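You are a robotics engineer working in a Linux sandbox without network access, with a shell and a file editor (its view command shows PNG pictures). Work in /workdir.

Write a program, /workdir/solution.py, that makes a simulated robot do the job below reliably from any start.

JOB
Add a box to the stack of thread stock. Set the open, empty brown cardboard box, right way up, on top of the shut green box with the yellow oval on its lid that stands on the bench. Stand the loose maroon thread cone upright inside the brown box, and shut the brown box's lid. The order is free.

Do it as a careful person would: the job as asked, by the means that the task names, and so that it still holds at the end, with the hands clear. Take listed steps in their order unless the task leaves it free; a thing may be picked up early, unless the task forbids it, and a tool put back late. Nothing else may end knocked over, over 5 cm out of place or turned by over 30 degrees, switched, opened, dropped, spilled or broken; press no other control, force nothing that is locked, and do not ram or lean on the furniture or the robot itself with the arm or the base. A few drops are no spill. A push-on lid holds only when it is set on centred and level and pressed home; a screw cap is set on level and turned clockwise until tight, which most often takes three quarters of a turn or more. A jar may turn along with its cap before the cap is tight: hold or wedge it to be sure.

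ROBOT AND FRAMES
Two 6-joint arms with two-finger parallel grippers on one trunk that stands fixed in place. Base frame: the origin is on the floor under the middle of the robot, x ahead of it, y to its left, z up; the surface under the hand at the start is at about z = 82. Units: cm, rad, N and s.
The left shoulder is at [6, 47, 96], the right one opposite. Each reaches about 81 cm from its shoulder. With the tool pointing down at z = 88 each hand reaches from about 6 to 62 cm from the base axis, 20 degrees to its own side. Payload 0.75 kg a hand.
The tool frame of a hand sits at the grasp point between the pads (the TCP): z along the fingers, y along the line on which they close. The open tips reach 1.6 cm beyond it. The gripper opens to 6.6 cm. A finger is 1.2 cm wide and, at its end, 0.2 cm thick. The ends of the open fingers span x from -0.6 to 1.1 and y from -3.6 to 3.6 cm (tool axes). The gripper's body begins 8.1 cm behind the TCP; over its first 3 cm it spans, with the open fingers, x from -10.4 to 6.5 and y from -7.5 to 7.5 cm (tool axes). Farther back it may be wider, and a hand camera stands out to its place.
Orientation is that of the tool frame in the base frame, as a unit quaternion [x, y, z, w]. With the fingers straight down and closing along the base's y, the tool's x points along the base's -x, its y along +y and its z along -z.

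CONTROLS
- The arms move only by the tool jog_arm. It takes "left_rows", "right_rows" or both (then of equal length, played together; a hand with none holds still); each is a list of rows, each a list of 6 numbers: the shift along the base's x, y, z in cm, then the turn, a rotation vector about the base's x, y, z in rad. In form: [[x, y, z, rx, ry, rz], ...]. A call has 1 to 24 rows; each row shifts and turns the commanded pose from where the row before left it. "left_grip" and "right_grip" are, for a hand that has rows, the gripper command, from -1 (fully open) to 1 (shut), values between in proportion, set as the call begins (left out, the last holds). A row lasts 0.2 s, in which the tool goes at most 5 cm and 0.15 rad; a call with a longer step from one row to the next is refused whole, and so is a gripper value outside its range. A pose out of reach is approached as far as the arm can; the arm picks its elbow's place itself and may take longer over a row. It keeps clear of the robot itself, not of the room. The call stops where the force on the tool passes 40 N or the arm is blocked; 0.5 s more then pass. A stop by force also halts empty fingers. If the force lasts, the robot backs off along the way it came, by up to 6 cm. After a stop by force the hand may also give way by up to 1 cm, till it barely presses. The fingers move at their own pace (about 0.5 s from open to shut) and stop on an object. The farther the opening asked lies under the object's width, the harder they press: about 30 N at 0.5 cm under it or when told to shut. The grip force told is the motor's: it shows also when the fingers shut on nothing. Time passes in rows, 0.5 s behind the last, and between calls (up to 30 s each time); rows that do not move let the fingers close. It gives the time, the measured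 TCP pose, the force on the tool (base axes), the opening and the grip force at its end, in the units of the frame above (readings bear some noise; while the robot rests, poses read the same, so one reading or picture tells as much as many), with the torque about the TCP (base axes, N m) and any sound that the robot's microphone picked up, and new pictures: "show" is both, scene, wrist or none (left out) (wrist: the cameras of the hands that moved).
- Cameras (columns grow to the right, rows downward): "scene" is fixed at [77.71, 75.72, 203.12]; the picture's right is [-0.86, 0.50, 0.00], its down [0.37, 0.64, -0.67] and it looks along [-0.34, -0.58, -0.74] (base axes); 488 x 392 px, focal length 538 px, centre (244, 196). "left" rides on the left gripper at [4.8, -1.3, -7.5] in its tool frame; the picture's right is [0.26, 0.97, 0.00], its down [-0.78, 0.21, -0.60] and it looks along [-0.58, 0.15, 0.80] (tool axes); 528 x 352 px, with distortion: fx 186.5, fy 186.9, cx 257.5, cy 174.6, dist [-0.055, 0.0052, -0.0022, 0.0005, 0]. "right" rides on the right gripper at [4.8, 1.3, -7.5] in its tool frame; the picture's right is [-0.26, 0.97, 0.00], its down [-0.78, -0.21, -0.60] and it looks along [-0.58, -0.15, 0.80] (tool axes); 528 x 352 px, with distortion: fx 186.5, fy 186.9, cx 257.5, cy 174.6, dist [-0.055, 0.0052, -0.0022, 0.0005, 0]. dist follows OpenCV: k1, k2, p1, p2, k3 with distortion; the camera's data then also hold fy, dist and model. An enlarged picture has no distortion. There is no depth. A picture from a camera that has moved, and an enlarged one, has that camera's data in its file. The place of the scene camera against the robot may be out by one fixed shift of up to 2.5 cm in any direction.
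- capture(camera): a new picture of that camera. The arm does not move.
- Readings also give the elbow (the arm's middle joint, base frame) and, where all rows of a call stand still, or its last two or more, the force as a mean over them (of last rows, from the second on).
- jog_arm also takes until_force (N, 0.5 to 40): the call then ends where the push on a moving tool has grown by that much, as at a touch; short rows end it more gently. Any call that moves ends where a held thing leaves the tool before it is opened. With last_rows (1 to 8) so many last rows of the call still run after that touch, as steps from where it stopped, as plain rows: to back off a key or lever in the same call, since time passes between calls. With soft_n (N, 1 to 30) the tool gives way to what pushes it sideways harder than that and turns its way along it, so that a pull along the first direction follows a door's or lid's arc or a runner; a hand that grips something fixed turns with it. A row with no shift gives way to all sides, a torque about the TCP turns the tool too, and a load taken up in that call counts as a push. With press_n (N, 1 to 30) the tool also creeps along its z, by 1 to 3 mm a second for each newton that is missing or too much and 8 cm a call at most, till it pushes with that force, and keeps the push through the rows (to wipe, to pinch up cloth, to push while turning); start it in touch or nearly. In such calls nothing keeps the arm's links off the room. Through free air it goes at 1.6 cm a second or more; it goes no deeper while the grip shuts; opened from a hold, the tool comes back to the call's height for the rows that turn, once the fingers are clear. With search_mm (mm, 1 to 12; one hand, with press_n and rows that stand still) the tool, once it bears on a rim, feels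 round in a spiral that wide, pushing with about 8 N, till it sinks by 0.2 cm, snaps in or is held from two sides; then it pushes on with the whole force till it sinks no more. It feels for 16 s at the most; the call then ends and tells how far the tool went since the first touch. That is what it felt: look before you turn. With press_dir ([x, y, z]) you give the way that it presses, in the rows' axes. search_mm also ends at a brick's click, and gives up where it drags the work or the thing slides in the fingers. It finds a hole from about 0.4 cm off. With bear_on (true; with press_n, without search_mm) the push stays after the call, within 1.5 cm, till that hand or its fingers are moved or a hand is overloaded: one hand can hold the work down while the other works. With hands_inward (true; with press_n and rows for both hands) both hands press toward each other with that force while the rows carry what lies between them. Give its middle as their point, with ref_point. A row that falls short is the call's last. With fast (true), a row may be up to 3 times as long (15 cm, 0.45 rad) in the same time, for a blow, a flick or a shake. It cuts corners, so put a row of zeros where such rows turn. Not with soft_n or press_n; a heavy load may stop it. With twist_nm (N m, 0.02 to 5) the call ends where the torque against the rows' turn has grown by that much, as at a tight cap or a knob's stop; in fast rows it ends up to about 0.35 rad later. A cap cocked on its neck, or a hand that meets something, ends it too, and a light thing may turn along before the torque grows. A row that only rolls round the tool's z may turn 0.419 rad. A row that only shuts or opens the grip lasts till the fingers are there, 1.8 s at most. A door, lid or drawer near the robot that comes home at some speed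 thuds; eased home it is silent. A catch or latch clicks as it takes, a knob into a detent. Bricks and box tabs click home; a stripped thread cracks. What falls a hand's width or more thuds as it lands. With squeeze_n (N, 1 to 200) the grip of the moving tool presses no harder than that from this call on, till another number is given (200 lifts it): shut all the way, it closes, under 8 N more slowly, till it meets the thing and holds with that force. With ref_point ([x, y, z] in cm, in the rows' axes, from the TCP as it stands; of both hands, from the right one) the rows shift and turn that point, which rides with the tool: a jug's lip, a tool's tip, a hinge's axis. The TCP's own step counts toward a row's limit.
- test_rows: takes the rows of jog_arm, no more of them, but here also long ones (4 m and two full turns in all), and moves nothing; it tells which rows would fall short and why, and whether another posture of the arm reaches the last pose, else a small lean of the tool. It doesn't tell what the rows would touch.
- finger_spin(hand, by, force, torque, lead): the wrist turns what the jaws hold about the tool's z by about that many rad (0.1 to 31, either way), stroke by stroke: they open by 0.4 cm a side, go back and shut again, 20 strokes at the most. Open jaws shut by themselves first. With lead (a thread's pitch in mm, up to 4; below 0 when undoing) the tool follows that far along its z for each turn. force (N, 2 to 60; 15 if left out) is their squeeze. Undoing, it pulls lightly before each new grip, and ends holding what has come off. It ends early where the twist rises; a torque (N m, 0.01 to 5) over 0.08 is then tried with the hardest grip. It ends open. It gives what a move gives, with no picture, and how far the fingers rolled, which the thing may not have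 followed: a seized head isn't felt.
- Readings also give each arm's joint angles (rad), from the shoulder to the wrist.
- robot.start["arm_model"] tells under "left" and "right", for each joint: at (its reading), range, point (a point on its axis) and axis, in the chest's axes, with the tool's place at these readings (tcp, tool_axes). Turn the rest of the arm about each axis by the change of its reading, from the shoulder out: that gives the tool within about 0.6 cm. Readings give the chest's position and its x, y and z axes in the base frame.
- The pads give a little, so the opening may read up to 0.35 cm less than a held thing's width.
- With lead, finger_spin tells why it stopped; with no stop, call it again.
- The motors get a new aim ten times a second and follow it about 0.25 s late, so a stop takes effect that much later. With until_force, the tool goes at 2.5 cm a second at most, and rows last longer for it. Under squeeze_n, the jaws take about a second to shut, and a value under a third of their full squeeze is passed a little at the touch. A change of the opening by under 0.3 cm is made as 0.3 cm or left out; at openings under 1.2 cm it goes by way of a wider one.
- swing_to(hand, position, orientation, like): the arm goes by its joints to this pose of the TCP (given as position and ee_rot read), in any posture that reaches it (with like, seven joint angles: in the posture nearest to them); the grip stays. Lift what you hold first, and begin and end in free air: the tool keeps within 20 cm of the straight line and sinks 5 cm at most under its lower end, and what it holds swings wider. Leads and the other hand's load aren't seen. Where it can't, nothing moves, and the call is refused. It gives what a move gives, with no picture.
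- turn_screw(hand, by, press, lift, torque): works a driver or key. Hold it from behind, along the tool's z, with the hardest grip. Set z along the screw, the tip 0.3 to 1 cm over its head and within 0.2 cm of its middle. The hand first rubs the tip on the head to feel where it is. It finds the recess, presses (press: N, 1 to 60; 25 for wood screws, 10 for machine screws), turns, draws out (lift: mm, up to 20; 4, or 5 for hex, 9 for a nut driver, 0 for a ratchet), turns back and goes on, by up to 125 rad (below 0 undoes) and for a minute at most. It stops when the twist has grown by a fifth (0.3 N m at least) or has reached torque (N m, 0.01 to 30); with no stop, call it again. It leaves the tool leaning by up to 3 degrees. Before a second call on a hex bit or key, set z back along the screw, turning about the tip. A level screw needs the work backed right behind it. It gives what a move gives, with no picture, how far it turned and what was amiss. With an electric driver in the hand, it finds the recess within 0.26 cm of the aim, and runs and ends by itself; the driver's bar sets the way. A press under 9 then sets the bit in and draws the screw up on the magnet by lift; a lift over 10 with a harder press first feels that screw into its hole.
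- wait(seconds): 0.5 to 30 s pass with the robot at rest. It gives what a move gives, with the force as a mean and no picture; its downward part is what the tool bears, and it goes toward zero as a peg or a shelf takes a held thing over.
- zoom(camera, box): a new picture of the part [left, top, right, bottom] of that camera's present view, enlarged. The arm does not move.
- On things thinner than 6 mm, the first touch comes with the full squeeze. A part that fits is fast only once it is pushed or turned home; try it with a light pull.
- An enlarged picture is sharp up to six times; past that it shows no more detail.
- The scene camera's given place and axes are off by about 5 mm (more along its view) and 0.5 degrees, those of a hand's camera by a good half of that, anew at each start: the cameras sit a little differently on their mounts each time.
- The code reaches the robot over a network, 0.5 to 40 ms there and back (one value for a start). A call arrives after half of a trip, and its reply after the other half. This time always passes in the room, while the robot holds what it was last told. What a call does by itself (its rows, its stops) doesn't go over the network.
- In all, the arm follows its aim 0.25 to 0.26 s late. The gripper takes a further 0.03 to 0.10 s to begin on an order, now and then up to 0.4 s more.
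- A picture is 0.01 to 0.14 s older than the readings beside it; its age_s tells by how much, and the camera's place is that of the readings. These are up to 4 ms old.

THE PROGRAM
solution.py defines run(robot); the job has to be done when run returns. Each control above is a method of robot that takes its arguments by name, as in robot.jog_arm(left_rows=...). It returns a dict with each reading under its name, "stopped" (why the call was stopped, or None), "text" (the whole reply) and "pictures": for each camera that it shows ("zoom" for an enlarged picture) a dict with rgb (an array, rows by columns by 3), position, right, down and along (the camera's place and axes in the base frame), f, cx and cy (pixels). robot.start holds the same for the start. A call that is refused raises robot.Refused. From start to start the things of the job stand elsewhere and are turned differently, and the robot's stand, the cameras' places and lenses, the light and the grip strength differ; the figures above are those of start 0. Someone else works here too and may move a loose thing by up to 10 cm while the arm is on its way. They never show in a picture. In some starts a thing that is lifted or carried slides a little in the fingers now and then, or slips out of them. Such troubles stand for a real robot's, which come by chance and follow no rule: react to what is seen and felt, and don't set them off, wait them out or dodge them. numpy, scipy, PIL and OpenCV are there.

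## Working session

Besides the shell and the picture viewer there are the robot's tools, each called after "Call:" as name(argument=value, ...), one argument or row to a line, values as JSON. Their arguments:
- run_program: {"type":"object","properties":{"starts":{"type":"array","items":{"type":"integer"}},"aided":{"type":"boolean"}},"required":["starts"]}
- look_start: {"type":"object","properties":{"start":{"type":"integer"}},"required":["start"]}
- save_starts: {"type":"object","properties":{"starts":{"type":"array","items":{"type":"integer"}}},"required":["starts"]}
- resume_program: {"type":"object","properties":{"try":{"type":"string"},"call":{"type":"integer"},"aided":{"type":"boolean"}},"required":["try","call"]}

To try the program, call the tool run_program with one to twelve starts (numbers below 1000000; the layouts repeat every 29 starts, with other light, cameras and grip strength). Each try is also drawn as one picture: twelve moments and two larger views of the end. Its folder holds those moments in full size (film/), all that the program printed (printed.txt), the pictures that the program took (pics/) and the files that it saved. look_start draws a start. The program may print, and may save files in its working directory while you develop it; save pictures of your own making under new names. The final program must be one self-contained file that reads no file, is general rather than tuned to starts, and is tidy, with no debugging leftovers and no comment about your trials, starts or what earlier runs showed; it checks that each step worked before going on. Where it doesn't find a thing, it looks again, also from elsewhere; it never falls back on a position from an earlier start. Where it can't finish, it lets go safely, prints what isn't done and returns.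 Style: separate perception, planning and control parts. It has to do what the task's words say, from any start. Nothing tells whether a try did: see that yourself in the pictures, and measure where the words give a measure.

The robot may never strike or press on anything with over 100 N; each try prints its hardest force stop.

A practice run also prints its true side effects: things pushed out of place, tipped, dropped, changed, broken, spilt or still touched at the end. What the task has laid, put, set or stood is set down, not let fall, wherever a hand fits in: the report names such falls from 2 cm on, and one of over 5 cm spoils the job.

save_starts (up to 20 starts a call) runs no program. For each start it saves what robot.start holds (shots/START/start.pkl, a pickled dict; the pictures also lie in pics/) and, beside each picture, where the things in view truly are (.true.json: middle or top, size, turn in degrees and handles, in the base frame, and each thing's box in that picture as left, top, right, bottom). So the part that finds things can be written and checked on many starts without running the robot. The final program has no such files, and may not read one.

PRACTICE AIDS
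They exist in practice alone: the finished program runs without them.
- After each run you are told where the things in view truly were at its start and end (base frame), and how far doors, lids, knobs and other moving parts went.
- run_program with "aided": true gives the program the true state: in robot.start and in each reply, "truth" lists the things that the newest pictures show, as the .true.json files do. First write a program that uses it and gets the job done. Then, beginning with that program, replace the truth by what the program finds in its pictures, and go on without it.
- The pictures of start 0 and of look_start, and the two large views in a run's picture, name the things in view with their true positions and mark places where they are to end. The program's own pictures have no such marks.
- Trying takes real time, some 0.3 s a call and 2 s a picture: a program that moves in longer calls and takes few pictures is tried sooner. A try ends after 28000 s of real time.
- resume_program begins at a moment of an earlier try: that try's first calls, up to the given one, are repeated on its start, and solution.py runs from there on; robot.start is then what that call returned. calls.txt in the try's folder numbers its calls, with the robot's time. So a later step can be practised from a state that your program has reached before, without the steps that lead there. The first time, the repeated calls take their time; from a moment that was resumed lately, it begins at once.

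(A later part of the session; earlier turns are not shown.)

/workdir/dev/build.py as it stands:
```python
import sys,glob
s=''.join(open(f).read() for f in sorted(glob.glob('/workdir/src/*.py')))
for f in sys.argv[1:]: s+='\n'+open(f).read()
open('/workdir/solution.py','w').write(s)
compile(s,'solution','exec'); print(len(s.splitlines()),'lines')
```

```bash
cd /workdir; python dev/build.py; cp solution.py dev/fallback1.py; awk '$1>=186 && $1<=198' runs/021_start15/jogs.txt | cut -c1-130; awk '$1>=158 && $1<=168' runs/021_start18/jogs.txt | cut -c1-130
```

```text
1858 lines
186 212s left 2 [ 42.1   5.3 110.1] [-15.5  12.5  -6.5] 0.0  B/G[-0.3 -6.1 -0. ] y0 t0 C/B[ 1.  -3.2 -0.1] t0 L32
187 213s left 2 [ 42.    4.4 108.9] [-12.9  10.9  -4.4] 0.0  B/G[-0.3 -6.1 -0. ] y0 t0 C/B[ 1.  -3.2 -0.1] t0 L22
188 214s left 2 [ 42.1   3.4 108.1] [ 2.1 -0.1  5.3] 0.0  B/G[-0.3 -6.1 -0. ] y0 t0 C/B[ 1.  -3.2 -0.1] t0 L15
189 215s left 1 [ 42.1   3.4 107.3] [ 4.5 -1.9  8.6] 0.0  B/G[-0.3 -6.1 -0. ] y0 t0 C/B[ 1.  -3.2 -0.1] t0 L10
190 216s left 1 [ 42.1   3.3 107. ] [ 1.9 -1.1  8.2] 0.0  B/G[-0.3 -6.1 -0. ] y0 t0 C/B[ 1.  -3.2 -0.1] t0 L8
191 217s left 1 [ 41.9   3.4 106.3] [ 5.5 -2.6  8.1] 0.0  B/G[-0.3 -6.2 -0. ] y0 t0 C/B[ 1.  -3.1 -0.2] t0 L3
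192 217s left 1 [ 42.    3.4 106. ] [ 3.  -1.3  8.2] 0.0  B/G[-0.3 -6.2 -0. ] y0 t0 C/B[ 1.  -3.1 -0.1] t0 L1
193 218s left 1 [ 42.1   3.3 105.8] [ 6.6 -3.3 11.4] 0.0  B/G[-0.3 -6.2 -0. ] y0 t0 C/B[ 1.  -3.1 -0.2] t0 L-0
194 219s left 1 [ 42.1   3.1 105.8] [10.2 -7.9 15.6] 0.0  B/G[-0.3 -6.2 -0. ] y0 t0 C/B[ 1.  -3.1 -0.2] t0 L-0
195 220s left 4 [ 42.    3.5 106.6] [-15.6  11.3  -6.8] 0.0  B/G[-0.4 -6.2 -0. ] y0 t0 C/B[ 1.  -3.1 -0.1] t0 L-0
196 222s left 4 [ 42.1   3.3 109.5] [-15.4  13.   -8.2] 0.0  B/G[-0.4 -6.2 -0. ] y0 t0 C/B[ 1.  -3.1 -0.1] t0 L-0
197 223s right 6 [ 42.5  -8.2 104. ] [17.  13.3 -1.1] 6.6  B/G[-0.4 -6.2 -0. ] y0 t0 C/B[ 1.  -3.1 -0.1] t0 L-0
198 224s right 1 [ 41.9  -8.7 105.3] [16.1 11.4  1.5] 6.6  B/G[-0.4 -6.2 -0. ] y0 t0 C/B[ 1.  -3.1 -0.1] t0 L-0
158 180s left 2 [ 37.    4.3 110. ] [-13.2  14.3 -10. ] 0.0  B/G[-0.2 -2.4 -0. ] y0 t0 C/B[ 1.5 -3.1 -0.1] t0 L36
159 182s left 2 [ 36.8   3.3 109. ] [-11.   13.4  -5.5] 0.0  B/G[-0.2 -2.4 -0. ] y0 t0 C/B[ 1.5 -3.1 -0.1] t0 L27
160 182s left 2 [ 37.2   2.5 108.4] [ 3.4 -2.8  7.8] 0.0  B/G[-0.2 -2.4 -0. ] y0 t0 C/B[ 1.5 -3.1 -0.1] t0 L21
161 183s left 1 [ 37.1   2.4 107.4] [ 4.6 -2.1  7.3] 0.0  B/G[-0.2 -2.4 -0. ] y0 t0 C/B[ 1.5 -3.1 -0.1] t0 L15
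162 184s left 1 [ 37.    2.3 106.6] [ 5.7 -5.2  8.5] 0.0  B/G[-0.2 -2.4 -0. ] y0 t0 C/B[ 1.5 -3.1 -0.1] t0 L10
163 185s left 1 [ 36.9   2.3 106.1] [ 7.4 -7.3  9.4] 0.0  B/G[-0.2 -2.4 -0. ] y0 t0 C/B[ 1.5 -3.1 -0.1] t0 L7
164 186s left 1 [ 36.9   2.3 105.6] [ 7.6 -7.3  8.3] 0.0  B/G[-0.3 -2.4 -0. ] y0 t0 C/B[ 1.5 -3.1 -0.1] t0 L3
165 186s left 1 [ 36.9   2.4 105.1] [ 7.8 -8.6  8.4] 0.0  B/G[-0.3 -2.4 -0. ] y0 t0 C/B[ 1.5 -3.1 -0.2] t0 L-0
166 187s left 1 [ 36.9   2.4 105. ] [ 9.  -8.6 15. ] 0.0  B/G[-0.3 -2.4 -0. ] y0 t0 C/B[ 1.5 -3.1 -0.2] t0 L-0
167 188s left 1 [ 37.    2.4 105. ] [ 9.2 -6.9 16.9] 0.0  B/G[-0.2 -2.3 -0. ] y0 t0 C/B[ 1.5 -3.2 -0.2] t0 L-0
168 189s left 4 [ 36.8   2.7 106.1] [-13.9  13.7  -7.7] 0.0  B/G[-0.3 -2.3 -0. ] y0 t0 C/B[ 1.5 -3.2 -0.1] t0 L-0
```

Call:
run_program(
  starts=[100,101,102,103],
)

```text
start 100: the program ran to its end; ended at 266 s after 230 calls; force stops 0; side effects: none; picture: runs/022_start100/film.png
truly, at the start (base frame, cm): old empty box middle [50.3, -23.0, 86.8], turned 138.0 degrees; top of the Tajuleem box of red thread top [45.0, 10.0, 93.8], turned -90.0 degrees; thread cone middle [41.1, 40.5, 86.4], turned 59.0 degrees; heap box top [50.3, -23.0, 82.3], turned 138.0 degrees; lid middle [56.4, -28.4, 98.0], turned to 110.0 degrees (shut 0.0, open 130.0); lid middle [45.0, 9.4, 93.6], turned to -0.0 degrees (shut 0.0, open 130.0); Tajuleem box of red thread middle [45.0, 10.0, 87.7], turned -90.0 degrees
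truly, at the end (base frame, cm): old empty box middle [44.8, 10.4, 98.6], turned -89.0 degrees; lid middle [44.8, 9.9, 103.6], turned to -0.0 degrees (shut 0.0, open 130.0); rubber stamp middle [56.0, 43.0, 85.9], turned -90.0 degrees; index card middle [55.5, 58.5, 82.1], turned -90.0 degrees; thread cone middle [35.0, 12.7, 87.7], turned -90.0 degrees; lid middle [45.0, 9.5, 93.6], turned to -0.0 degrees (shut 0.0, open 130.0)
truly, parts that move: lid turns from 0 (shut) to 130 (open) degrees: 110 at the start, 110 to 110 on the way, 110 at the end; lid turns from 0 (shut) to 130 (open) degrees: -0 at the start, -0 to -0 on the way, -0 at the end; sample drawer slides from 0 (shut) to 320 (open) mm: 0 at the start, 0 to 0 on the way, 0 at the end; supplies drawer slides from 0 (shut) to 320 (open) mm: 0 at the start, 0 to 0 on the way, 0 at the end; stationery drawer slides from 0 (shut) to 320 (open) mm: 0 at the start, 0 to 0 on the way, 0 at the end; shop scale tare button slides from 0 (shut) to 2 (open) mm: -0 at the start, -0 to -0 on the way, -0 at the end; lid turns from 0 (shut) to 130 (open) degrees: 110.3 at the start, 110.3 to 110.3 on the way, 110.3 at the end; lid turns from 0 (shut) to 130 (open) degrees: 110.3 at the start, 110.3 to 110.3 on the way, 110.3 at the end
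Done.

start 101: the program ran to its end; ended at 225 s after 199 calls; force stops 0; side effects: none; picture: runs/022_start101/film.png
truly, at the start (base frame, cm): old empty box middle [48.8, -17.5, 86.8], turned -157.0 degrees; top of the Tajuleem box of red thread top [45.0, 5.0, 93.8], turned -90.0 degrees; thread cone middle [43.1, 36.3, 86.4], turned -16.0 degrees; heap box top [48.8, -17.5, 82.3], turned -157.0 degrees; lid middle [56.3, -14.3, 98.0], turned to 110.0 degrees (shut 0.0, open 130.0); lid middle [45.0, 4.4, 93.6], turned to -0.0 degrees (shut 0.0, open 130.0); thread cone middle [35.0, 7.7, 87.7], turned -90.0 degrees; Tajuleem box of red thread middle [45.0, 5.0, 87.7], turned -90.0 degrees; rubber stamp middle [56.0, 38.0, 85.9], turned -90.0 degrees; index card middle [55.5, 53.5, 82.1], turned -90.0 degrees
truly, at the end (base frame, cm): old empty box middle [45.1, 5.2, 98.6], turned -88.0 degrees; lid middle [45.2, 4.7, 103.6], turned to -0.0 degrees (shut 0.0, open 130.0); rubber stamp middle [56.0, 38.0, 85.9], turned -90.0 degrees; index card middle [55.5, 53.5, 82.1], turned -90.0 degrees; nail brush middle [57.0, 69.0, 83.7], turned -90.0 degrees; stationery drawer middle [44.6, -43.0, 70.2], slid to 0.0 (shut 0.0, open 32.0)
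truly, parts that move: lid turns from 0 (shut) to 130 (open) degrees: 110 at the start, 110 to 110 on the way, 110 at the end; lid turns from 0 (shut) to 130 (open) degrees: -0 at the start, -0 to -0 on the way, -0 at the end; supplies drawer slides from 0 (shut) to 320 (open) mm: 0 at the start, 0 to 0 on the way, 0 at the end; lid turns from 0 (shut) to 130 (open) degrees: 110 at the start, -0 to 110 on the way, -0 at the end; stationery drawer slides from 0 (shut) to 320 (open) mm: 0 at the start, 0 to 0 on the way, 0 at the end; sample drawer slides from 0 (shut) to 320 (open) mm: 0 at the start, 0 to 0 on the way, 0 at the end; lid turns from 0 (shut) to 130 (open) degrees: 110 at the start, 110 to 110 on the way, 110 at the end; lid turns from 0 (shut) to 130 (open) degrees: 110 at the start, 110 to 110 on the way, 110 at the end
Done.

start 102: the program ran to its end; ended at 245 s after 214 calls; force stops 0; side effects: none; picture: runs/022_start102/film.png
truly, at the start (base frame, cm): old empty box middle [54.9, -22.8, 86.8], turned -116.0 degrees; top of the Tajuleem box of red thread top [50.0, 5.0, 93.8], turned -90.0 degrees; thread cone middle [43.1, 16.1, 86.4], turned -73.0 degrees; heap box top [54.9, -22.8, 82.3], turned -116.0 degrees; lid middle [58.4, -15.4, 98.0], turned to 110.0 degrees (shut 0.0, open 130.0); rubber stamp middle [61.0, 38.0, 85.9], turned -90.0 degrees; index card middle [60.5, 53.5, 82.1], turned -90.0 degrees; lid middle [50.0, 4.4, 93.6], turned to -0.0 degrees (shut 0.0, open 130.0); thread cone middle [40.0, 7.7, 87.7], turned -90.0 degrees; nail brush middle [62.0, 69.0, 83.7], turned -90.0 degrees; fresh shade label middle [69.5, 53.5, 82.2], turned -90.0 degrees; label backing card middle [69.5,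 53.5, 82.1], turned -180.0 degrees; Tajuleem box of red thread middle [50.0, 5.0, 87.7], turned -90.0 degrees; thread cone middle [69.0, 27.0, 87.4], turned 20.0 degrees
truly, at the end (base frame, cm): old empty box middle [50.7, 5.5, 98.6], turned -91.0 degrees; lid middle [50.7, 4.9, 103.6], turned to -0.0 degrees (shut 0.0, open 130.0); index card middle [60.5, 53.5, 82.1], turned -90.0 degrees; rubber stamp middle [61.0, 38.0, 85.9], turned -90.0 degrees
truly, parts that move: lid turns from 0 (shut) to 130 (open) degrees: 110 at the start, 110 to 110 on the way, 110 at the end; lid turns from 0 (shut) to 130 (open) degrees: -0 at the start, -0 to -0 on the way, -0 at the end; lid turns from 0 (shut) to 130 (open) degrees: 110 at the start, -0 to 110 on the way, -0 at the end; sample drawer slides from 0 (shut) to 320 (open) mm: 0 at the start, 0 to 0 on the way, 0 at the end; supplies drawer slides from 0 (shut) to 320 (open) mm: 0 at the start, 0 to 0 on the way, 0 at the end; stationery drawer slides from 0 (shut) to 320 (open) mm: 0 at the start, 0 to 0 on the way, 0 at the end; lid turns from 0 (shut) to 130 (open) degrees: 110 at the start, 110 to 110 on the way, 110 at the end; lid turns from 0 (shut) to 130 (open) degrees: 110 at the start, 110 to 110 on the way, 110 at the end
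Done.

start 103: the program ran to its end; ended at 275 s after 236 calls; force stops 1, the hardest at 46 N; side effects: none; picture: runs/022_start103/film.png
truly, at the start (base frame, cm): old empty box middle [50.1, -31.2, 86.8], turned 104.0 degrees; top of the Tajuleem box of red thread top [40.0, 0.0, 93.8], turned -90.0 degrees; thread cone middle [31.4, 24.3, 86.4], turned -136.0 degrees; heap box top [50.1, -31.2, 82.3], turned 104.0 degrees; lid middle [52.1, -39.1, 98.0], turned to 110.0 degrees (shut 0.0, open 130.0); index card middle [50.5, 48.5, 82.1], turned -90.0 degrees; rubber stamp middle [51.0, 33.0, 85.9], turned -90.0 degrees; lid middle [40.0, -0.6, 93.6], turned to -0.0 degrees (shut 0.0, open 130.0); nail brush middle [52.0, 64.0, 83.7], turned -90.0 degrees; thread cone middle [73.9, -51.4, 113.8], turned -53.0 degrees; fresh shade label middle [59.5, 48.5, 82.2], turned -90.0 degrees; label backing card middle [59.5, 48.5, 82.1], turned 180.0 degrees
truly, at the end (base frame, cm): old empty box middle [40.1, -0.1, 98.6], turned -90.0 degrees; top of the Tajuleem box of red thread top [40.0, 0.1, 93.8], turned -90.0 degrees; thread cone middle [38.2, -1.7, 98.5], turned -158.0 degrees; heap box top [40.1, -0.1, 94.1], turned -90.0 degrees; lid middle [40.1, -0.6, 103.6], turned to -0.0 degrees (shut 0.0, open 130.0); index card middle [50.5, 48.5, 82.1], turned -90.0 degrees; rubber stamp middle [51.0, 33.0, 85.9], turned -90.0 degrees; fresh shade label middle [59.5, 48.5, 82.2], turned -90.0 degrees; label backing card middle [59.5, 48.5, 82.1], turned 180.0 degrees; shop scale tare button middle [64.7, 56.0, 88.4], slid to -0.0 (shut 0.0, open 0.2); stationery drawer middle [39.6, -48.0, 70.2], slid to 0.0 (shut 0.0, open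 32.0); thread cone middle [73.9, -46.6, 113.8], turned -90.0 degrees; thread cone middle [73.9, -51.4, 113.8], turned -53.0 degrees
truly, parts that move: lid turns from 0 (shut) to 130 (open) degrees: 110 at the start, 110 to 110 on the way, 110 at the end; lid turns from 0 (shut) to 130 (open) degrees: -0 at the start, -0 to -0 on the way, -0 at the end; supplies drawer slides from 0 (shut) to 320 (open) mm: 0 at the start, 0 to 0 on the way, 0 at the end; lid turns from 0 (shut) to 130 (open) degrees: 110 at the start, -0 to 110.4 on the way, -0 at the end; stationery drawer slides from 0 (shut) to 320 (open) mm: 0 at the start, 0 to 0 on the way, 0 at the end; sample drawer slides from 0 (shut) to 320 (open) mm: 0 at the start, 0 to 0 on the way, 0 at the end; lid turns from 0 (shut) to 130 (open) degrees: 110 at the start, 110 to 110 on the way, 110 at the end; lid turns from 0 (shut) to 130 (open) degrees: 110 at the start, 110 to 110.1 on the way, 110.1 at the end
Setback: the right arm stopped: stopped in row 1 (right hand): the force on the tool passed its limit at 46 N (the readings are from after the stop); the commanded pose is now the measured one
Done.
```

```bash
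cd /workdir/runs/022_start103; ls; ls pics | head -50 | tr '\n' ' '; grep -n -i -B4 -A3 "stop" calls.txt | cut -c1-220 | head -30; head -3 calls.txt | cut -c1-200
```

```text
calls.txt
film
film.png
pics
printed.txt
solution.py
000_left.json 000_left.png 000_right.json 000_right.png 000_scene.json 000_scene.png 003_zoom.json 003_zoom.png 004_zoom.json 004_zoom.png 005_zoom.json 005_zoom.png 007_zoom.json 007_zoom.png 010_left.json 010_left.png 013_left.json 013_left.png 016_left.json 016_left.png 019_left.json 019_left.png 025_left.json 025_left.png 028_left.json 028_left.png 037_zoom.json 037_zoom.png 038_zoom.json 038_zoom.png 042_right.json 042_right.png 045_right.json 045_right.png 063_zoom.json 063_zoom.png 064_zoom.json 064_zoom.png 069_right.json 069_right.png 072_right.json 072_right.png 075_right.json 075_right.png 079_right.json 079_right.png 102_zoom.json 102_zoom.png 127_zoom.json 127_zoom.png 1 1.7 s jog_arm
2 3.3 s jog_arm
3 3.4 s zoom
```

```bash
cd /workdir; python dev/build.py dev/trace.py
```

```text
1983 lines
```

Call:
run_program(
  starts=[103,40,41,42,43,44,45,46,47,48,49,50],
  aided=true,
)

```text
start 103: the program ran to its end; ended at 257 s after 221 calls; force stops 0; side effects: none; picture: runs/023_start103/film.png
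truly, at the start (base frame, cm): old empty box middle [50.1, -31.2, 86.8], turned 104.0 degrees; top of the Tajuleem box of red thread top [40.0, 0.0, 93.8], turned -90.0 degrees; thread cone middle [31.4, 24.3, 86.4], turned -136.0 degrees; heap box top [50.1, -31.2, 82.3], turned 104.0 degrees; lid middle [52.1, -39.1, 98.0], turned to 110.0 degrees (shut 0.0, open 130.0); index card middle [50.5, 48.5, 82.1], turned -90.0 degrees; rubber stamp middle [51.0, 33.0, 85.9], turned -90.0 degrees; lid middle [40.0, -0.6, 93.6], turned to -0.0 degrees (shut 0.0, open 130.0); nail brush middle [52.0, 64.0, 83.7], turned -90.0 degrees; thread cone middle [73.9, -51.4, 113.8], turned -53.0 degrees; fresh shade label middle [59.5, 48.5, 82.2], turned -90.0 degrees; label backing card middle [59.5, 48.5, 82.1], turned 180.0 degrees
truly, at the end (base frame, cm): old empty box middle [40.6, 1.1, 98.6], turned -91.0 degrees; top of the Tajuleem box of red thread top [40.0, 0.1, 93.8], turned -90.0 degrees; thread cone middle [40.2, -0.6, 98.5], turned -159.0 degrees; heap box top [40.6, 1.1, 94.1], turned -91.0 degrees; lid middle [40.6, 0.6, 103.6], turned to -0.0 degrees (shut 0.0, open 130.0); index card middle [50.5, 48.5, 82.1], turned -90.0 degrees; rubber stamp middle [51.0, 33.0, 85.9], turned -90.0 degrees; nail brush middle [52.0, 64.0, 83.7], turned -90.0 degrees; fresh shade label middle [59.5, 48.5, 82.2], turned -90.0 degrees; label backing card middle [59.5, 48.5, 82.1], turned 180.0 degrees; stationery drawer middle [39.6, -48.0, 70.2], slid to 0.0 (shut 0.0, open 32.0); thread cone middle [73.9, -46.6, 113.8], turned -90.0 degrees; thread cone middle [73.9, -51.4, 113.8], turned -53.0 degrees
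truly, parts that move: lid turns from 0 (shut) to 130 (open) degrees: 110 at the start, 110 to 110 on the way, 110 at the end; lid turns from 0 (shut) to 130 (open) degrees: -0 at the start, -0 to -0 on the way, -0 at the end; supplies drawer slides from 0 (shut) to 320 (open) mm: 0 at the start, 0 to 0 on the way, 0 at the end; lid turns from 0 (shut) to 130 (open) degrees: 110 at the start, -0 to 112.9 on the way, -0 at the end; stationery drawer slides from 0 (shut) to 320 (open) mm: 0 at the start, 0 to 0 on the way, 0 at the end; sample drawer slides from 0 (shut) to 320 (open) mm: 0 at the start, 0 to 0 on the way, 0 at the end; lid turns from 0 (shut) to 130 (open) degrees: 110 at the start, 110 to 110 on the way, 110 at the end; lid turns from 0 (shut) to 130 (open) degrees: 110 at the start, 110 to 110 on the way, 110 at the end
Done.

start 40: the program ran to its end; ended at 268 s after 226 calls; force stops 0; side effects: none; picture: runs/023_start40/film.png
truly, at the start (base frame, cm): old empty box middle [49.0, -20.5, 86.8], turned 138.0 degrees; top of the Tajuleem box of red thread top [45.0, 10.0, 93.8], turned -90.0 degrees; thread cone middle [31.3, 24.2, 86.4], turned 137.0 degrees; heap box top [49.0, -20.5, 82.3], turned 138.0 degrees; lid middle [55.1, -25.9, 98.0], turned to 110.0 degrees (shut 0.0, open 130.0); lid middle [45.0, 9.4, 93.6], turned to -0.0 degrees (shut 0.0, open 130.0); Tajuleem box of red thread middle [45.0, 10.0, 87.7], turned -90.0 degrees
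truly, at the end (base frame, cm): old empty box middle [45.3, 10.8, 98.6], turned -83.0 degrees; lid middle [45.3, 10.3, 103.6], turned to -0.0 degrees (shut 0.0, open 130.0); rubber stamp middle [56.0, 43.0, 85.9], turned -90.0 degrees; index card middle [55.5, 58.5, 82.1], turned -90.0 degrees; thread cone middle [35.0, 12.7, 87.7], turned -90.0 degrees; lid middle [45.0, 9.5, 93.6], turned to -0.0 degrees (shut 0.0, open 130.0)
truly, parts that move: lid turns from 0 (shut) to 130 (open) degrees: 110 at the start, 110 to 110 on the way, 110 at the end; lid turns from 0 (shut) to 130 (open) degrees: -0 at the start, -0 to -0 on the way, -0 at the end; sample drawer slides from 0 (shut) to 320 (open) mm: 0 at the start, 0 to 0 on the way, 0 at the end; supplies drawer slides from 0 (shut) to 320 (open) mm: 0 at the start, 0 to 0 on the way, 0 at the end; stationery drawer slides from 0 (shut) to 320 (open) mm: 0 at the start, 0 to 0 on the way, 0 at the end; lid turns from 0 (shut) to 130 (open) degrees: 110.1 at the start, 110.1 to 110.1 on the way, 110.1 at the end; lid turns from 0 (shut) to 130 (open) degrees: 110.1 at the start, 110.1 to 110.1 on the way, 110.1 at the end; lid turns from 0 (shut) to 130 (open) degrees: 110.2 at the start, 110.2 to 110.2 on the way, 110.2 at the end
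Done.

start 41: the program ran to its end; ended at 250 s after 210 calls; force stops 0; side effects: none; picture: runs/023_start41/film.png
truly, at the start (base frame, cm): old empty box middle [42.9, -17.7, 86.8], turned -143.0 degrees; top of the Tajuleem box of red thread top [40.0, 5.0, 93.8], turned -90.0 degrees; thread cone middle [48.2, 26.3, 86.4], turned 142.0 degrees; heap box top [42.9, -17.7, 82.3], turned -143.0 degrees; lid middle [49.4, -12.8, 98.0], turned to 110.0 degrees (shut 0.0, open 130.0); lid middle [40.0, 4.4, 93.6], turned to -0.0 degrees (shut 0.0, open 130.0); Tajuleem box of red thread middle [40.0, 5.0, 87.7], turned -90.0 degrees; sample drawer middle [39.6, 6.0, 70.2], slid to 0.0 (shut 0.0, open 32.0)
truly, at the end (base frame, cm): old empty box middle [40.0, 5.3, 98.6], turned -91.0 degrees; lid middle [40.0, 4.7, 103.6], turned to -0.0 degrees (shut 0.0, open 130.0); rubber stamp middle [51.0, 38.0, 85.9], turned -90.0 degrees; index card middle [50.5, 53.5, 82.1], turned -90.0 degrees; nail brush middle [52.0, 69.0, 83.7], turned -90.0 degrees; fresh shade label middle [59.5, 53.5, 82.2], turned -90.0 degrees; label backing card middle [59.5, 53.5, 82.1], turned -180.0 degrees; thread cone middle [59.0, 27.0, 87.4], turned 20.0 degrees; thread cone middle [74.0, -46.4, 113.8], turned -53.0 degrees; stationery drawer middle [39.6, -43.0, 70.2], slid to 0.0 (shut 0.0, open 32.0); thread cone middle [74.0, -41.6, 113.8], turned -90.0 degrees
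truly, parts that move: lid turns from 0 (shut) to 130 (open) degrees: 110 at the start, 110 to 110 on the way, 110 at the end; lid turns from 0 (shut) to 130 (open) degrees: -0 at the start, -0 to -0 on the way, -0 at the end; sample drawer slides from 0 (shut) to 320 (open) mm: 0 at the start, 0 to 0 on the way, 0 at the end; supplies drawer slides from 0 (shut) to 320 (open) mm: 0 at the start, 0 to 0 on the way, 0 at the end; lid turns from 0 (shut) to 130 (open) degrees: 110 at the start, -0 to 110.2 on the way, -0 at the end; stationery drawer slides from 0 (shut) to 320 (open) mm: 0 at the start, 0 to 0 on the way, 0 at the end; lid turns from 0 (shut) to 130 (open) degrees: 110 at the start, 110 to 110 on the way, 110 at the end; lid turns from 0 (shut) to 130 (open) degrees: 110 at the start, 110 to 110 on the way, 110 at the end
Setback: the cone is no longer where it was
Done.

start 42: the program ran to its end; ended at 282 s after 248 calls; force stops 0; side effects: none; picture: runs/023_start42/film.png
truly, at the start (base frame, cm): old empty box middle [50.3, -23.0, 86.8], turned 138.0 degrees; top of the Tajuleem box of red thread top [45.0, 10.0, 93.8], turned -90.0 degrees; thread cone middle [41.1, 40.5, 86.4], turned 59.0 degrees; heap box top [50.3, -23.0, 82.3], turned 138.0 degrees; lid middle [56.4, -28.4, 98.0], turned to 110.0 degrees (shut 0.0, open 130.0); lid middle [45.0, 9.4, 93.6], turned to -0.0 degrees (shut 0.0, open 130.0); Tajuleem box of red thread middle [45.0, 10.0, 87.7], turned -90.0 degrees
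truly, at the end (base frame, cm): old empty box middle [45.2, 10.7, 98.6], turned -88.0 degrees; lid middle [45.2, 10.2, 103.6], turned to -0.0 degrees (shut 0.0, open 130.0); rubber stamp middle [56.0, 43.0, 85.9], turned -90.0 degrees; index card middle [55.5, 58.5, 82.1], turned -90.0 degrees; thread cone middle [35.0, 12.6, 87.7], turned -90.0 degrees; lid middle [45.0, 9.4, 93.6], turned to -0.0 degrees (shut 0.0, open 130.0)
truly, parts that move: lid turns from 0 (shut) to 130 (open) degrees: 110 at the start, 110 to 110 on the way, 110 at the end; lid turns from 0 (shut) to 130 (open) degrees: -0 at the start, -0 to -0 on the way, -0 at the end; sample drawer slides from 0 (shut) to 320 (open) mm: 0 at the start, 0 to 0 on the way, 0 at the end; supplies drawer slides from 0 (shut) to 320 (open) mm: 0 at the start, 0 to 0 on the way, 0 at the end; stationery drawer slides from 0 (shut) to 320 (open) mm: 0 at the start, 0 to 0 on the way, 0 at the end; lid turns from 0 (shut) to 130 (open) degrees: 111.4 at the start, 111.4 to 111.4 on the way, 111.4 at the end; lid turns from 0 (shut) to 130 (open) degrees: 111.4 at the start, 111.4 to 111.4 on the way, 111.4 at the end; lid turns from 0 (shut) to 130 (open) degrees: 111.4 at the start, 111.4 to 111.4 on the way, 111.4 at the end
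Done.

start 43: the program ran to its end; ended at 234 s after 206 calls; force stops 0; side effects: none; picture: runs/023_start43/film.png
truly, at the start (base frame, cm): old empty box middle [48.8, -17.5, 86.8], turned -157.0 degrees; top of the Tajuleem box of red thread top [45.0, 5.0, 93.8], turned -90.0 degrees; thread cone middle [43.1, 36.3, 86.4], turned -16.0 degrees; heap box top [48.8, -17.5, 82.3], turned -157.0 degrees; lid middle [56.3, -14.4, 98.0], turned to 110.0 degrees (shut 0.0, open 130.0); lid middle [45.0, 4.4, 93.6], turned to -0.0 degrees (shut 0.0, open 130.0); Tajuleem box of red thread middle [45.0, 5.0, 87.7], turned -90.0 degrees
truly, at the end (base frame, cm): old empty box middle [44.4, 5.1, 98.6], turned -90.0 degrees; lid middle [44.4, 4.5, 103.6], turned to -0.0 degrees (shut 0.0, open 130.0); rubber stamp middle [56.0, 38.0, 85.9], turned -90.0 degrees; index card middle [55.5, 53.5, 82.1], turned -90.0 degrees; nail brush middle [57.0, 69.0, 83.7], turned -90.0 degrees; stationery drawer middle [44.6, -43.0, 70.2], slid to 0.0 (shut 0.0, open 32.0)
truly, parts that move: lid turns from 0 (shut) to 130 (open) degrees: 110 at the start, 110 to 110 on the way, 110 at the end; lid turns from 0 (shut) to 130 (open) degrees: -0 at the start, -0 to -0 on the way, -0 at the end; lid turns from 0 (shut) to 130 (open) degrees: 110 at the start, -0 to 110 on the way, -0 at the end; stationery drawer slides from 0 (shut) to 320 (open) mm: 0 at the start, 0 to 0 on the way, 0 at the end; sample drawer slides from 0 (shut) to 320 (open) mm: 0 at the start, 0 to 0 on the way, 0 at the end; supplies drawer slides from 0 (shut) to 320 (open) mm: 0 at the start, 0 to 0 on the way, 0 at the end; shop scale tare button slides from 0 (shut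) to 2 (open) mm: -0 at the start, -0 to -0 on the way, -0 at the end; lid turns from 0 (shut) to 130 (open) degrees: 110 at the start, 110 to 110 on the way, 110 at the end
Done.

start 44: the program ran to its end; ended at 238 s after 199 calls; force stops 0; side effects: none; picture: runs/023_start44/film.png
truly, at the start (base frame, cm): old empty box middle [54.9, -22.8, 86.8], turned -116.0 degrees; top of the Tajuleem box of red thread top [50.0, 5.0, 93.8], turned -90.0 degrees; thread cone middle [43.1, 16.1, 86.4], turned -73.0 degrees; heap box top [54.9, -22.8, 82.3], turned -116.0 degrees; lid middle [58.4, -15.4, 98.0], turned to 110.0 degrees (shut 0.0, open 130.0); rubber stamp middle [61.0, 38.0, 85.9], turned -90.0 degrees; index card middle [60.5, 53.5, 82.1], turned -90.0 degrees; lid middle [50.0, 4.4, 93.6], turned to -0.0 degrees (shut 0.0, open 130.0); thread cone middle [40.0, 7.7, 87.7], turned -90.0 degrees; nail brush middle [62.0, 69.0, 83.7], turned -90.0 degrees; Tajuleem box of red thread middle [50.0, 5.0, 87.7], turned -90.0 degrees; fresh shade label middle [69.5, 53.5, 82.2], turned -90.0 degrees; label backing card middle [69.5, 53.5, 82.1], turned -180.0 degrees; thread cone middle [69.0, 27.0, 87.4], turned 20.0 degrees
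truly, at the end (base frame, cm): old empty box middle [50.5, 5.2, 98.6], turned -90.0 degrees; lid middle [50.5, 4.6, 103.6], turned to -0.0 degrees (shut 0.0, open 130.0); rubber stamp middle [61.0, 38.0, 85.9], turned -90.0 degrees; index card middle [60.5, 53.5, 82.1], turned -90.0 degrees
truly, parts that move: lid turns from 0 (shut) to 130 (open) degrees: 110 at the start, 110 to 110 on the way, 110 at the end; lid turns from 0 (shut) to 130 (open) degrees: -0 at the start, -0 to -0 on the way, -0 at the end; lid turns from 0 (shut) to 130 (open) degrees: 110 at the start, -0 to 110.7 on the way, -0 at the end; sample drawer slides from 0 (shut) to 320 (open) mm: 0 at the start, 0 to 0 on the way, 0 at the end; lid turns from 0 (shut) to 130 (open) degrees: 110 at the start, 110 to 110 on the way, 110 at the end; lid turns from 0 (shut) to 130 (open) degrees: 110 at the start, 110 to 110 on the way, 110 at the end; lid turns from 0 (shut) to 130 (open) degrees: 110 at the start, 110 to 110 on the way, 110 at the end; lid turns from 0 (shut) to 130 (open) degrees: 110 at the start, 110 to 110 on the way, 110 at the end
Done.

start 45: the program ran to its end; ended at 289 s after 240 calls; force stops 0; side effects: none; picture: runs/023_start45/film.png
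truly, at the start (base frame, cm): old empty box middle [50.1, -31.2, 86.8], turned 104.0 degrees; top of the Tajuleem box of red thread top [40.0, 0.0, 93.8], turned -90.0 degrees; thread cone middle [31.4, 24.3, 86.4], turned -136.0 degrees; heap box top [50.1, -31.2, 82.3], turned 104.0 degrees; lid middle [52.1, -39.1, 98.0], turned to 110.0 degrees (shut 0.0, open 130.0); lid middle [40.0, -0.6, 93.6], turned to -0.0 degrees (shut 0.0, open 130.0); index card middle [50.5, 48.5, 82.1], turned -90.0 degrees; rubber stamp middle [51.0, 33.0, 85.9], turned -90.0 degrees; nail brush middle [52.0, 64.0, 83.7], turned -90.0 degrees; Tajuleem box of red thread middle [40.0, 0.0, 87.7], turned -90.0 degrees
truly, at the end (base frame, cm): old empty box middle [40.8, 0.3, 98.6], turned -89.0 degrees; top of the Tajuleem box of red thread top [40.0, 0.0, 93.8], turned -90.0 degrees; thread cone middle [38.7, -1.0, 98.5], turned -158.0 degrees; heap box top [40.8, 0.3, 94.1], turned -89.0 degrees; lid middle [40.8, -0.2, 103.6], turned to -0.0 degrees (shut 0.0, open 130.0); index card middle [50.5, 48.5, 82.1], turned -90.0 degrees; rubber stamp middle [51.0, 33.0, 85.9], turned -90.0 degrees; fresh shade label middle [59.5, 48.5, 82.2], turned -90.0 degrees; label backing card middle [59.5, 48.5, 82.1], turned 180.0 degrees; stationery drawer middle [39.6, -48.0, 70.2], slid to 0.0 (shut 0.0, open 32.0); shop scale tare button middle [64.7, 56.0, 88.4], slid to -0.0 (shut 0.0, open 0.2); thread cone middle [73.9, -46.6, 113.8], turned -90.0 degrees; thread cone middle [73.9, -51.4, 113.8], turned -53.0 degrees
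truly, parts that move: lid turns from 0 (shut) to 130 (open) degrees: 110 at the start, 110 to 110 on the way, 110 at the end; lid turns from 0 (shut) to 130 (open) degrees: -0 at the start, -0 to -0 on the way, -0 at the end; shop scale tare button slides from 0 (shut) to 2 (open) mm: -0 at the start, -0 to -0 on the way, -0 at the end; supplies drawer slides from 0 (shut) to 320 (open) mm: 0 at the start, 0 to 0 on the way, 0 at the end; lid turns from 0 (shut) to 130 (open) degrees: 110 at the start, -0 to 112 on the way, -0 at the end; stationery drawer slides from 0 (shut) to 320 (open) mm: 0 at the start, 0 to 0 on the way, 0 at the end; sample drawer slides from 0 (shut) to 320 (open) mm: 0 at the start, 0 to 0 on the way, 0 at the end; lid turns from 0 (shut) to 130 (open) degrees: 110.8 at the start, 110.8 to 110.8 on the way, 110.8 at the end
Setback: the wall of the box is not in front of the hand
Setback: the wall of the box is not in front of the hand
Done.

start 46: the program ran to its end; ended at 277 s after 228 calls; force stops 0; side effects: none; picture: runs/023_start46/film.png
truly, at the start (base frame, cm): old empty box middle [61.5, -18.4, 86.8], turned -172.0 degrees; top of the Tajuleem box of red thread top [45.0, 5.0, 93.8], turned -90.0 degrees; thread cone middle [35.4, 16.9, 86.4], turned 132.0 degrees; lid middle [69.6, -17.3, 98.0], turned to 110.0 degrees (shut 0.0, open 130.0); lid middle [45.0, 4.4, 93.6], turned to -0.0 degrees (shut 0.0, open 130.0); Tajuleem box of red thread middle [45.0, 5.0, 87.7], turned -90.0 degrees
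truly, at the end (base frame, cm): old empty box middle [44.6, 5.5, 98.6], turned -91.0 degrees; lid middle [44.6, 5.0, 103.6], turned to -0.0 degrees (shut 0.0, open 130.0); index card middle [55.5, 53.5, 82.1], turned -90.0 degrees; nail brush middle [57.0, 69.0, 83.7], turned -90.0 degrees; spent cardboard core middle [56.0, 80.0, 87.4], turned 180.0 degrees; rubber stamp middle [56.0, 38.0, 85.9], turned -90.0 degrees; stationery drawer middle [44.6, -43.0, 70.2], slid to 0.0 (shut 0.0, open 32.0)
truly, parts that move: lid turns from 0 (shut) to 130 (open) degrees: 110 at the start, 110 to 110 on the way, 110 at the end; lid turns from 0 (shut) to 130 (open) degrees: -0 at the start, -0 to -0 on the way, -0 at the end; lid turns from 0 (shut) to 130 (open) degrees: 110 at the start, -0 to 110.3 on the way, -0 at the end; stationery drawer slides from 0 (shut) to 320 (open) mm: 0 at the start, 0 to 0 on the way, 0 at the end; sample drawer slides from 0 (shut) to 320 (open) mm: 0 at the start, 0 to 0 on the way, 0 at the end; lid turns from 0 (shut) to 130 (open) degrees: 110 at the start, 110 to 110 on the way, 110 at the end; lid turns from 0 (shut) to 130 (open) degrees: 110 at the start, 110 to 110 on the way, 110 at the end; lid turns from 0 (shut) to 130 (open) degrees: 110 at the start, 110 to 110 on the way, 110 at the end
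Done.

start 47: the program ran to its end; ended at 303 s after 251 calls; force stops 0; side effects: none; picture: runs/023_start47/film.png
truly, at the start (base frame, cm): old empty box middle [55.4, -20.6, 86.8], turned -139.0 degrees; top of the Tajuleem box of red thread top [40.0, 5.0, 93.8], turned -90.0 degrees; thread cone middle [49.8, 21.1, 86.4], turned 52.0 degrees; heap box top [55.4, -20.6, 82.3], turned -139.0 degrees; lid middle [61.5, -15.2, 98.0], turned to 110.0 degrees (shut 0.0, open 130.0); lid middle [40.0, 4.4, 93.6], turned to -0.0 degrees (shut 0.0, open 130.0); Tajuleem box of red thread middle [40.0, 5.0, 87.7], turned -90.0 degrees; sample drawer middle [39.7, 6.0, 70.2], slid to 0.0 (shut 0.0, open 32.0)
truly, at the end (base frame, cm): old empty box middle [40.1, 6.0, 98.6], turned -90.0 degrees; lid middle [40.1, 5.5, 103.6], turned to -0.0 degrees (shut 0.0, open 130.0); rubber stamp middle [51.0, 38.0, 85.9], turned -90.0 degrees; index card middle [50.5, 53.5, 82.1], turned -90.0 degrees; nail brush middle [52.0, 69.0, 83.7], turned -90.0 degrees; fresh shade label middle [59.5, 53.5, 82.2], turned -90.0 degrees; label backing card middle [59.5, 53.5, 82.1], turned 180.0 degrees; thread cone middle [59.0, 27.0, 87.4], turned 20.0 degrees; thread cone middle [73.9, -46.4, 113.8], turned -53.0 degrees; thread cone middle [73.9, -41.6, 113.8], turned -90.0 degrees; stationery drawer middle [39.6, -43.0, 70.2], slid to 0.0 (shut 0.0, open 32.0); shop scale tare button middle [64.7, 61.0, 88.4], slid to -0.0 (shut 0.0, open 0.2)
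truly, parts that move: lid turns from 0 (shut) to 130 (open) degrees: 110 at the start, 110 to 110 on the way, 110 at the end; lid turns from 0 (shut) to 130 (open) degrees: -0 at the start, -0 to -0 on the way, -0 at the end; sample drawer slides from 0 (shut) to 320 (open) mm: 0 at the start, 0 to 0 on the way, 0 at the end; supplies drawer slides from 0 (shut) to 320 (open) mm: 0 at the start, 0 to 0 on the way, 0 at the end; shop scale tare button slides from 0 (shut) to 2 (open) mm: -0 at the start, -0 to -0 on the way, -0 at the end; lid turns from 0 (shut) to 130 (open) degrees: 110 at the start, -0 to 112.3 on the way, -0 at the end; stationery drawer slides from 0 (shut) to 320 (open) mm: 0 at the start, 0 to 0 on the way, 0 at the end; lid turns from 0 (shut) to 130 (open) degrees: -0 at the start, -0 to -0 on the way, -0 at the end
Done.

start 48: the program ran to its end; ended at 251 s after 213 calls; force stops 0; side effects: none; picture: runs/023_start48/film.png
truly, at the start (base frame, cm): old empty box middle [52.9, -27.0, 86.8], turned 169.0 degrees; top of the Tajuleem box of red thread top [40.0, 0.0, 93.8], turned -90.0 degrees; thread cone middle [27.2, 15.7, 86.4], turned -161.0 degrees; lid middle [60.9, -28.6, 98.0], turned to 110.0 degrees (shut 0.0, open 130.0); index card middle [50.5, 48.5, 82.1], turned -90.0 degrees; rubber stamp middle [51.0, 33.0, 85.9], turned -90.0 degrees; lid middle [40.0, -0.6, 93.6], turned to -0.0 degrees (shut 0.0, open 130.0); nail brush middle [52.0, 64.0, 83.7], turned -90.0 degrees; shop scale tare button middle [64.7, 56.0, 88.4], slid to -0.0 (shut 0.0, open 0.2); fresh shade label middle [59.5, 48.5, 82.2], turned -90.0 degrees; label backing card middle [59.5, 48.5, 82.1], turned 180.0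 degrees; Tajuleem box of red thread middle [40.0, 0.0, 87.7], turned -90.0 degrees; spent cardboard core middle [51.0, 75.0, 87.4], turned 180.0 degrees; ink pad middle [66.0, 36.0, 82.8], turned -90.0 degrees; thread cone middle [59.0, 22.0, 87.4], turned 20.0 degrees
truly, at the end (base frame, cm): old empty box middle [40.9, 0.8, 98.6], turned -89.0 degrees; thread cone middle [39.2, -1.0, 98.5], turned -179.0 degrees; heap box top [40.9, 0.8, 94.1], turned -89.0 degrees; lid middle [40.9, 0.2, 103.6], turned to -0.0 degrees (shut 0.0, open 130.0); index card middle [50.5, 48.5, 82.1], turned -90.0 degrees; rubber stamp middle [51.0, 33.0, 85.9], turned -90.0 degrees; nail brush middle [52.0, 64.0, 83.7], turned -90.0 degrees; fresh shade label middle [59.5, 48.5, 82.2], turned -90.0 degrees; label backing card middle [59.5, 48.5, 82.1], turned 180.0 degrees; shop scale tare button middle [64.7, 56.0, 88.4], slid to -0.0 (shut 0.0, open 0.2); stationery drawer middle [39.6, -48.0, 70.2], slid to 0.0 (shut 0.0, open 32.0); thread cone middle [73.9, -46.6, 113.8], turned -90.0 degrees; thread cone middle [73.9, -51.4, 113.8], turned -53.0 degrees
truly, parts that move: lid turns from 0 (shut) to 130 (open) degrees: 110 at the start, 110 to 110.2 on the way, 110.2 at the end; lid turns from 0 (shut) to 130 (open) degrees: -0 at the start, -0 to -0 on the way, -0 at the end; shop scale tare button slides from 0 (shut) to 2 (open) mm: -0 at the start, -0 to -0 on the way, -0 at the end; lid turns from 0 (shut) to 130 (open) degrees: 110 at the start, -0 to 110.9 on the way, -0 at the end; stationery drawer slides from 0 (shut) to 320 (open) mm: 0 at the start, 0 to 0 on the way, 0 at the end; sample drawer slides from 0 (shut) to 320 (open) mm: 0 at the start, 0 to 0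 on the way, 0 at the end; lid turns from 0 (shut) to 130 (open) degrees: 110.2 at the start, 110.2 to 110.2 on the way, 110.2 at the end; lid turns from 0 (shut) to 130 (open) degrees: 110.2 at the start, 110.2 to 110.2 on the way, 110.2 at the end
Done.

start 49: the program ran to its end; ended at 223 s after 195 calls; force stops 0; side effects: none; picture: runs/023_start49/film.png
truly, at the start (base frame, cm): old empty box middle [55.5, -26.5, 86.8], turned 174.0 degrees; top of the Tajuleem box of red thread top [40.0, 0.0, 93.8], turned -90.0 degrees; thread cone middle [39.2, 30.7, 86.4], turned 19.0 degrees; lid middle [63.6, -27.4, 98.0], turned to 110.0 degrees (shut 0.0, open 130.0); lid middle [40.0, -0.6, 93.6], turned to -0.0 degrees (shut 0.0, open 130.0); Tajuleem box of red thread middle [40.0, 0.0, 87.7], turned -90.0 degrees; index card middle [50.5, 48.5, 82.1], turned -90.0 degrees; rubber stamp middle [51.0, 33.0, 85.9], turned -90.0 degrees; nail brush middle [52.0, 64.0, 83.7], turned -90.0 degrees; fresh shade label middle [59.5, 48.5, 82.2], turned -90.0 degrees; label backing card middle [59.5, 48.5, 82.1], turned -180.0 degrees
truly, at the end (base frame, cm): old empty box middle [40.6, 0.9, 98.6], turned -91.0 degrees; top of the Tajuleem box of red thread top [40.0, 0.1, 93.8], turned -90.0 degrees; thread cone middle [38.4, -0.9, 98.5], turned -18.0 degrees; heap box top [40.6, 0.9, 94.1], turned -91.0 degrees; lid middle [40.6, 0.3, 103.6], turned to -0.0 degrees (shut 0.0, open 130.0); index card middle [50.5, 48.5, 82.1], turned -90.0 degrees; rubber stamp middle [51.0, 33.0, 85.9], turned -90.0 degrees; fresh shade label middle [59.5, 48.5, 82.2], turned -90.0 degrees; label backing card middle [59.5, 48.5, 82.1],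 turned -180.0 degrees; stationery drawer middle [39.6, -48.0, 70.2], slid to 0.0 (shut 0.0, open 32.0); shop scale tare button middle [64.6, 56.0, 88.4], slid to -0.0 (shut 0.0, open 0.2); thread cone middle [74.0, -46.6, 113.8], turned -90.0 degrees; thread cone middle [74.0, -51.4, 113.8], turned -53.0 degrees
truly, parts that move: lid turns from 0 (shut) to 130 (open) degrees: 110 at the start, 110 to 110 on the way, 110 at the end; lid turns from 0 (shut) to 130 (open) degrees: -0 at the start, -0 to -0 on the way, -0 at the end; shop scale tare button slides from 0 (shut) to 2 (open) mm: -0 at the start, -0 to -0 on the way, -0 at the end; supplies drawer slides from 0 (shut) to 320 (open) mm: 0 at the start, 0 to 0 on the way, 0 at the end; lid turns from 0 (shut) to 130 (open) degrees: 110 at the start, -0 to 110.3 on the way, -0 at the end; stationery drawer slides from 0 (shut) to 320 (open) mm: 0 at the start, 0 to 0 on the way, 0 at the end; sample drawer slides from 0 (shut) to 320 (open) mm: 0 at the start, 0 to 0 on the way, 0 at the end; lid turns from 0 (shut) to 130 (open) degrees: 110 at the start, 110 to 110 on the way, 110 at the end
Done.

start 50: the program ran to its end; ended at 294 s after 252 calls; force stops 0; side effects: none; picture: runs/023_start50/film.png
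truly, at the start (base frame, cm): old empty box middle [53.7, -29.9, 86.8], turned 125.0 degrees; top of the Tajuleem box of red thread top [50.0, 5.0, 93.8], turned -90.0 degrees; thread cone middle [53.8, 36.5, 86.4], turned 163.0 degrees; lid middle [58.4, -36.5, 98.0], turned to 110.0 degrees (shut 0.0, open 130.0); lid middle [50.0, 4.4, 93.6], turned to -0.0 degrees (shut 0.0, open 130.0); thread cone middle [40.0, 7.7, 87.7], turned -90.0 degrees; Tajuleem box of red thread middle [50.0, 5.0, 87.7], turned -90.0 degrees; rubber stamp middle [61.0, 38.0, 85.9], turned -90.0 degrees
truly, at the end (base frame, cm): old empty box middle [50.3, 4.3, 98.6], turned -92.0 degrees; lid middle [50.3, 3.8, 103.6], turned to -0.0 degrees (shut 0.0, open 130.0); rubber stamp middle [61.0, 38.0, 85.9], turned -90.0 degrees; index card middle [60.5, 53.5, 82.1], turned -90.0 degrees
truly, parts that move: lid turns from 0 (shut) to 130 (open) degrees: 110 at the start, 110 to 110 on the way, 110 at the end; lid turns from 0 (shut) to 130 (open) degrees: -0 at the start, -0 to -0 on the way, -0 at the end; lid turns from 0 (shut) to 130 (open) degrees: 110 at the start, -0 to 115.4 on the way, -0 at the end; sample drawer slides from 0 (shut) to 320 (open) mm: 0 at the start, 0 to 0 on the way, 0 at the end; supplies drawer slides from 0 (shut) to 320 (open) mm: 0 at the start, 0 to 0 on the way, 0 at the end; shop scale tare button slides from 0 (shut) to 2 (open) mm: -0 at the start, -0 to -0 on the way, -0 at the end; lid turns from 0 (shut) to 130 (open) degrees: 110.4 at the start, 110.4 to 110.4 on the way, 110.4 at the end; lid turns from 0 (shut) to 130 (open) degrees: 110.4 at the start, 110.4 to 110.4 on the way, 110.4 at the end
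Done.
```

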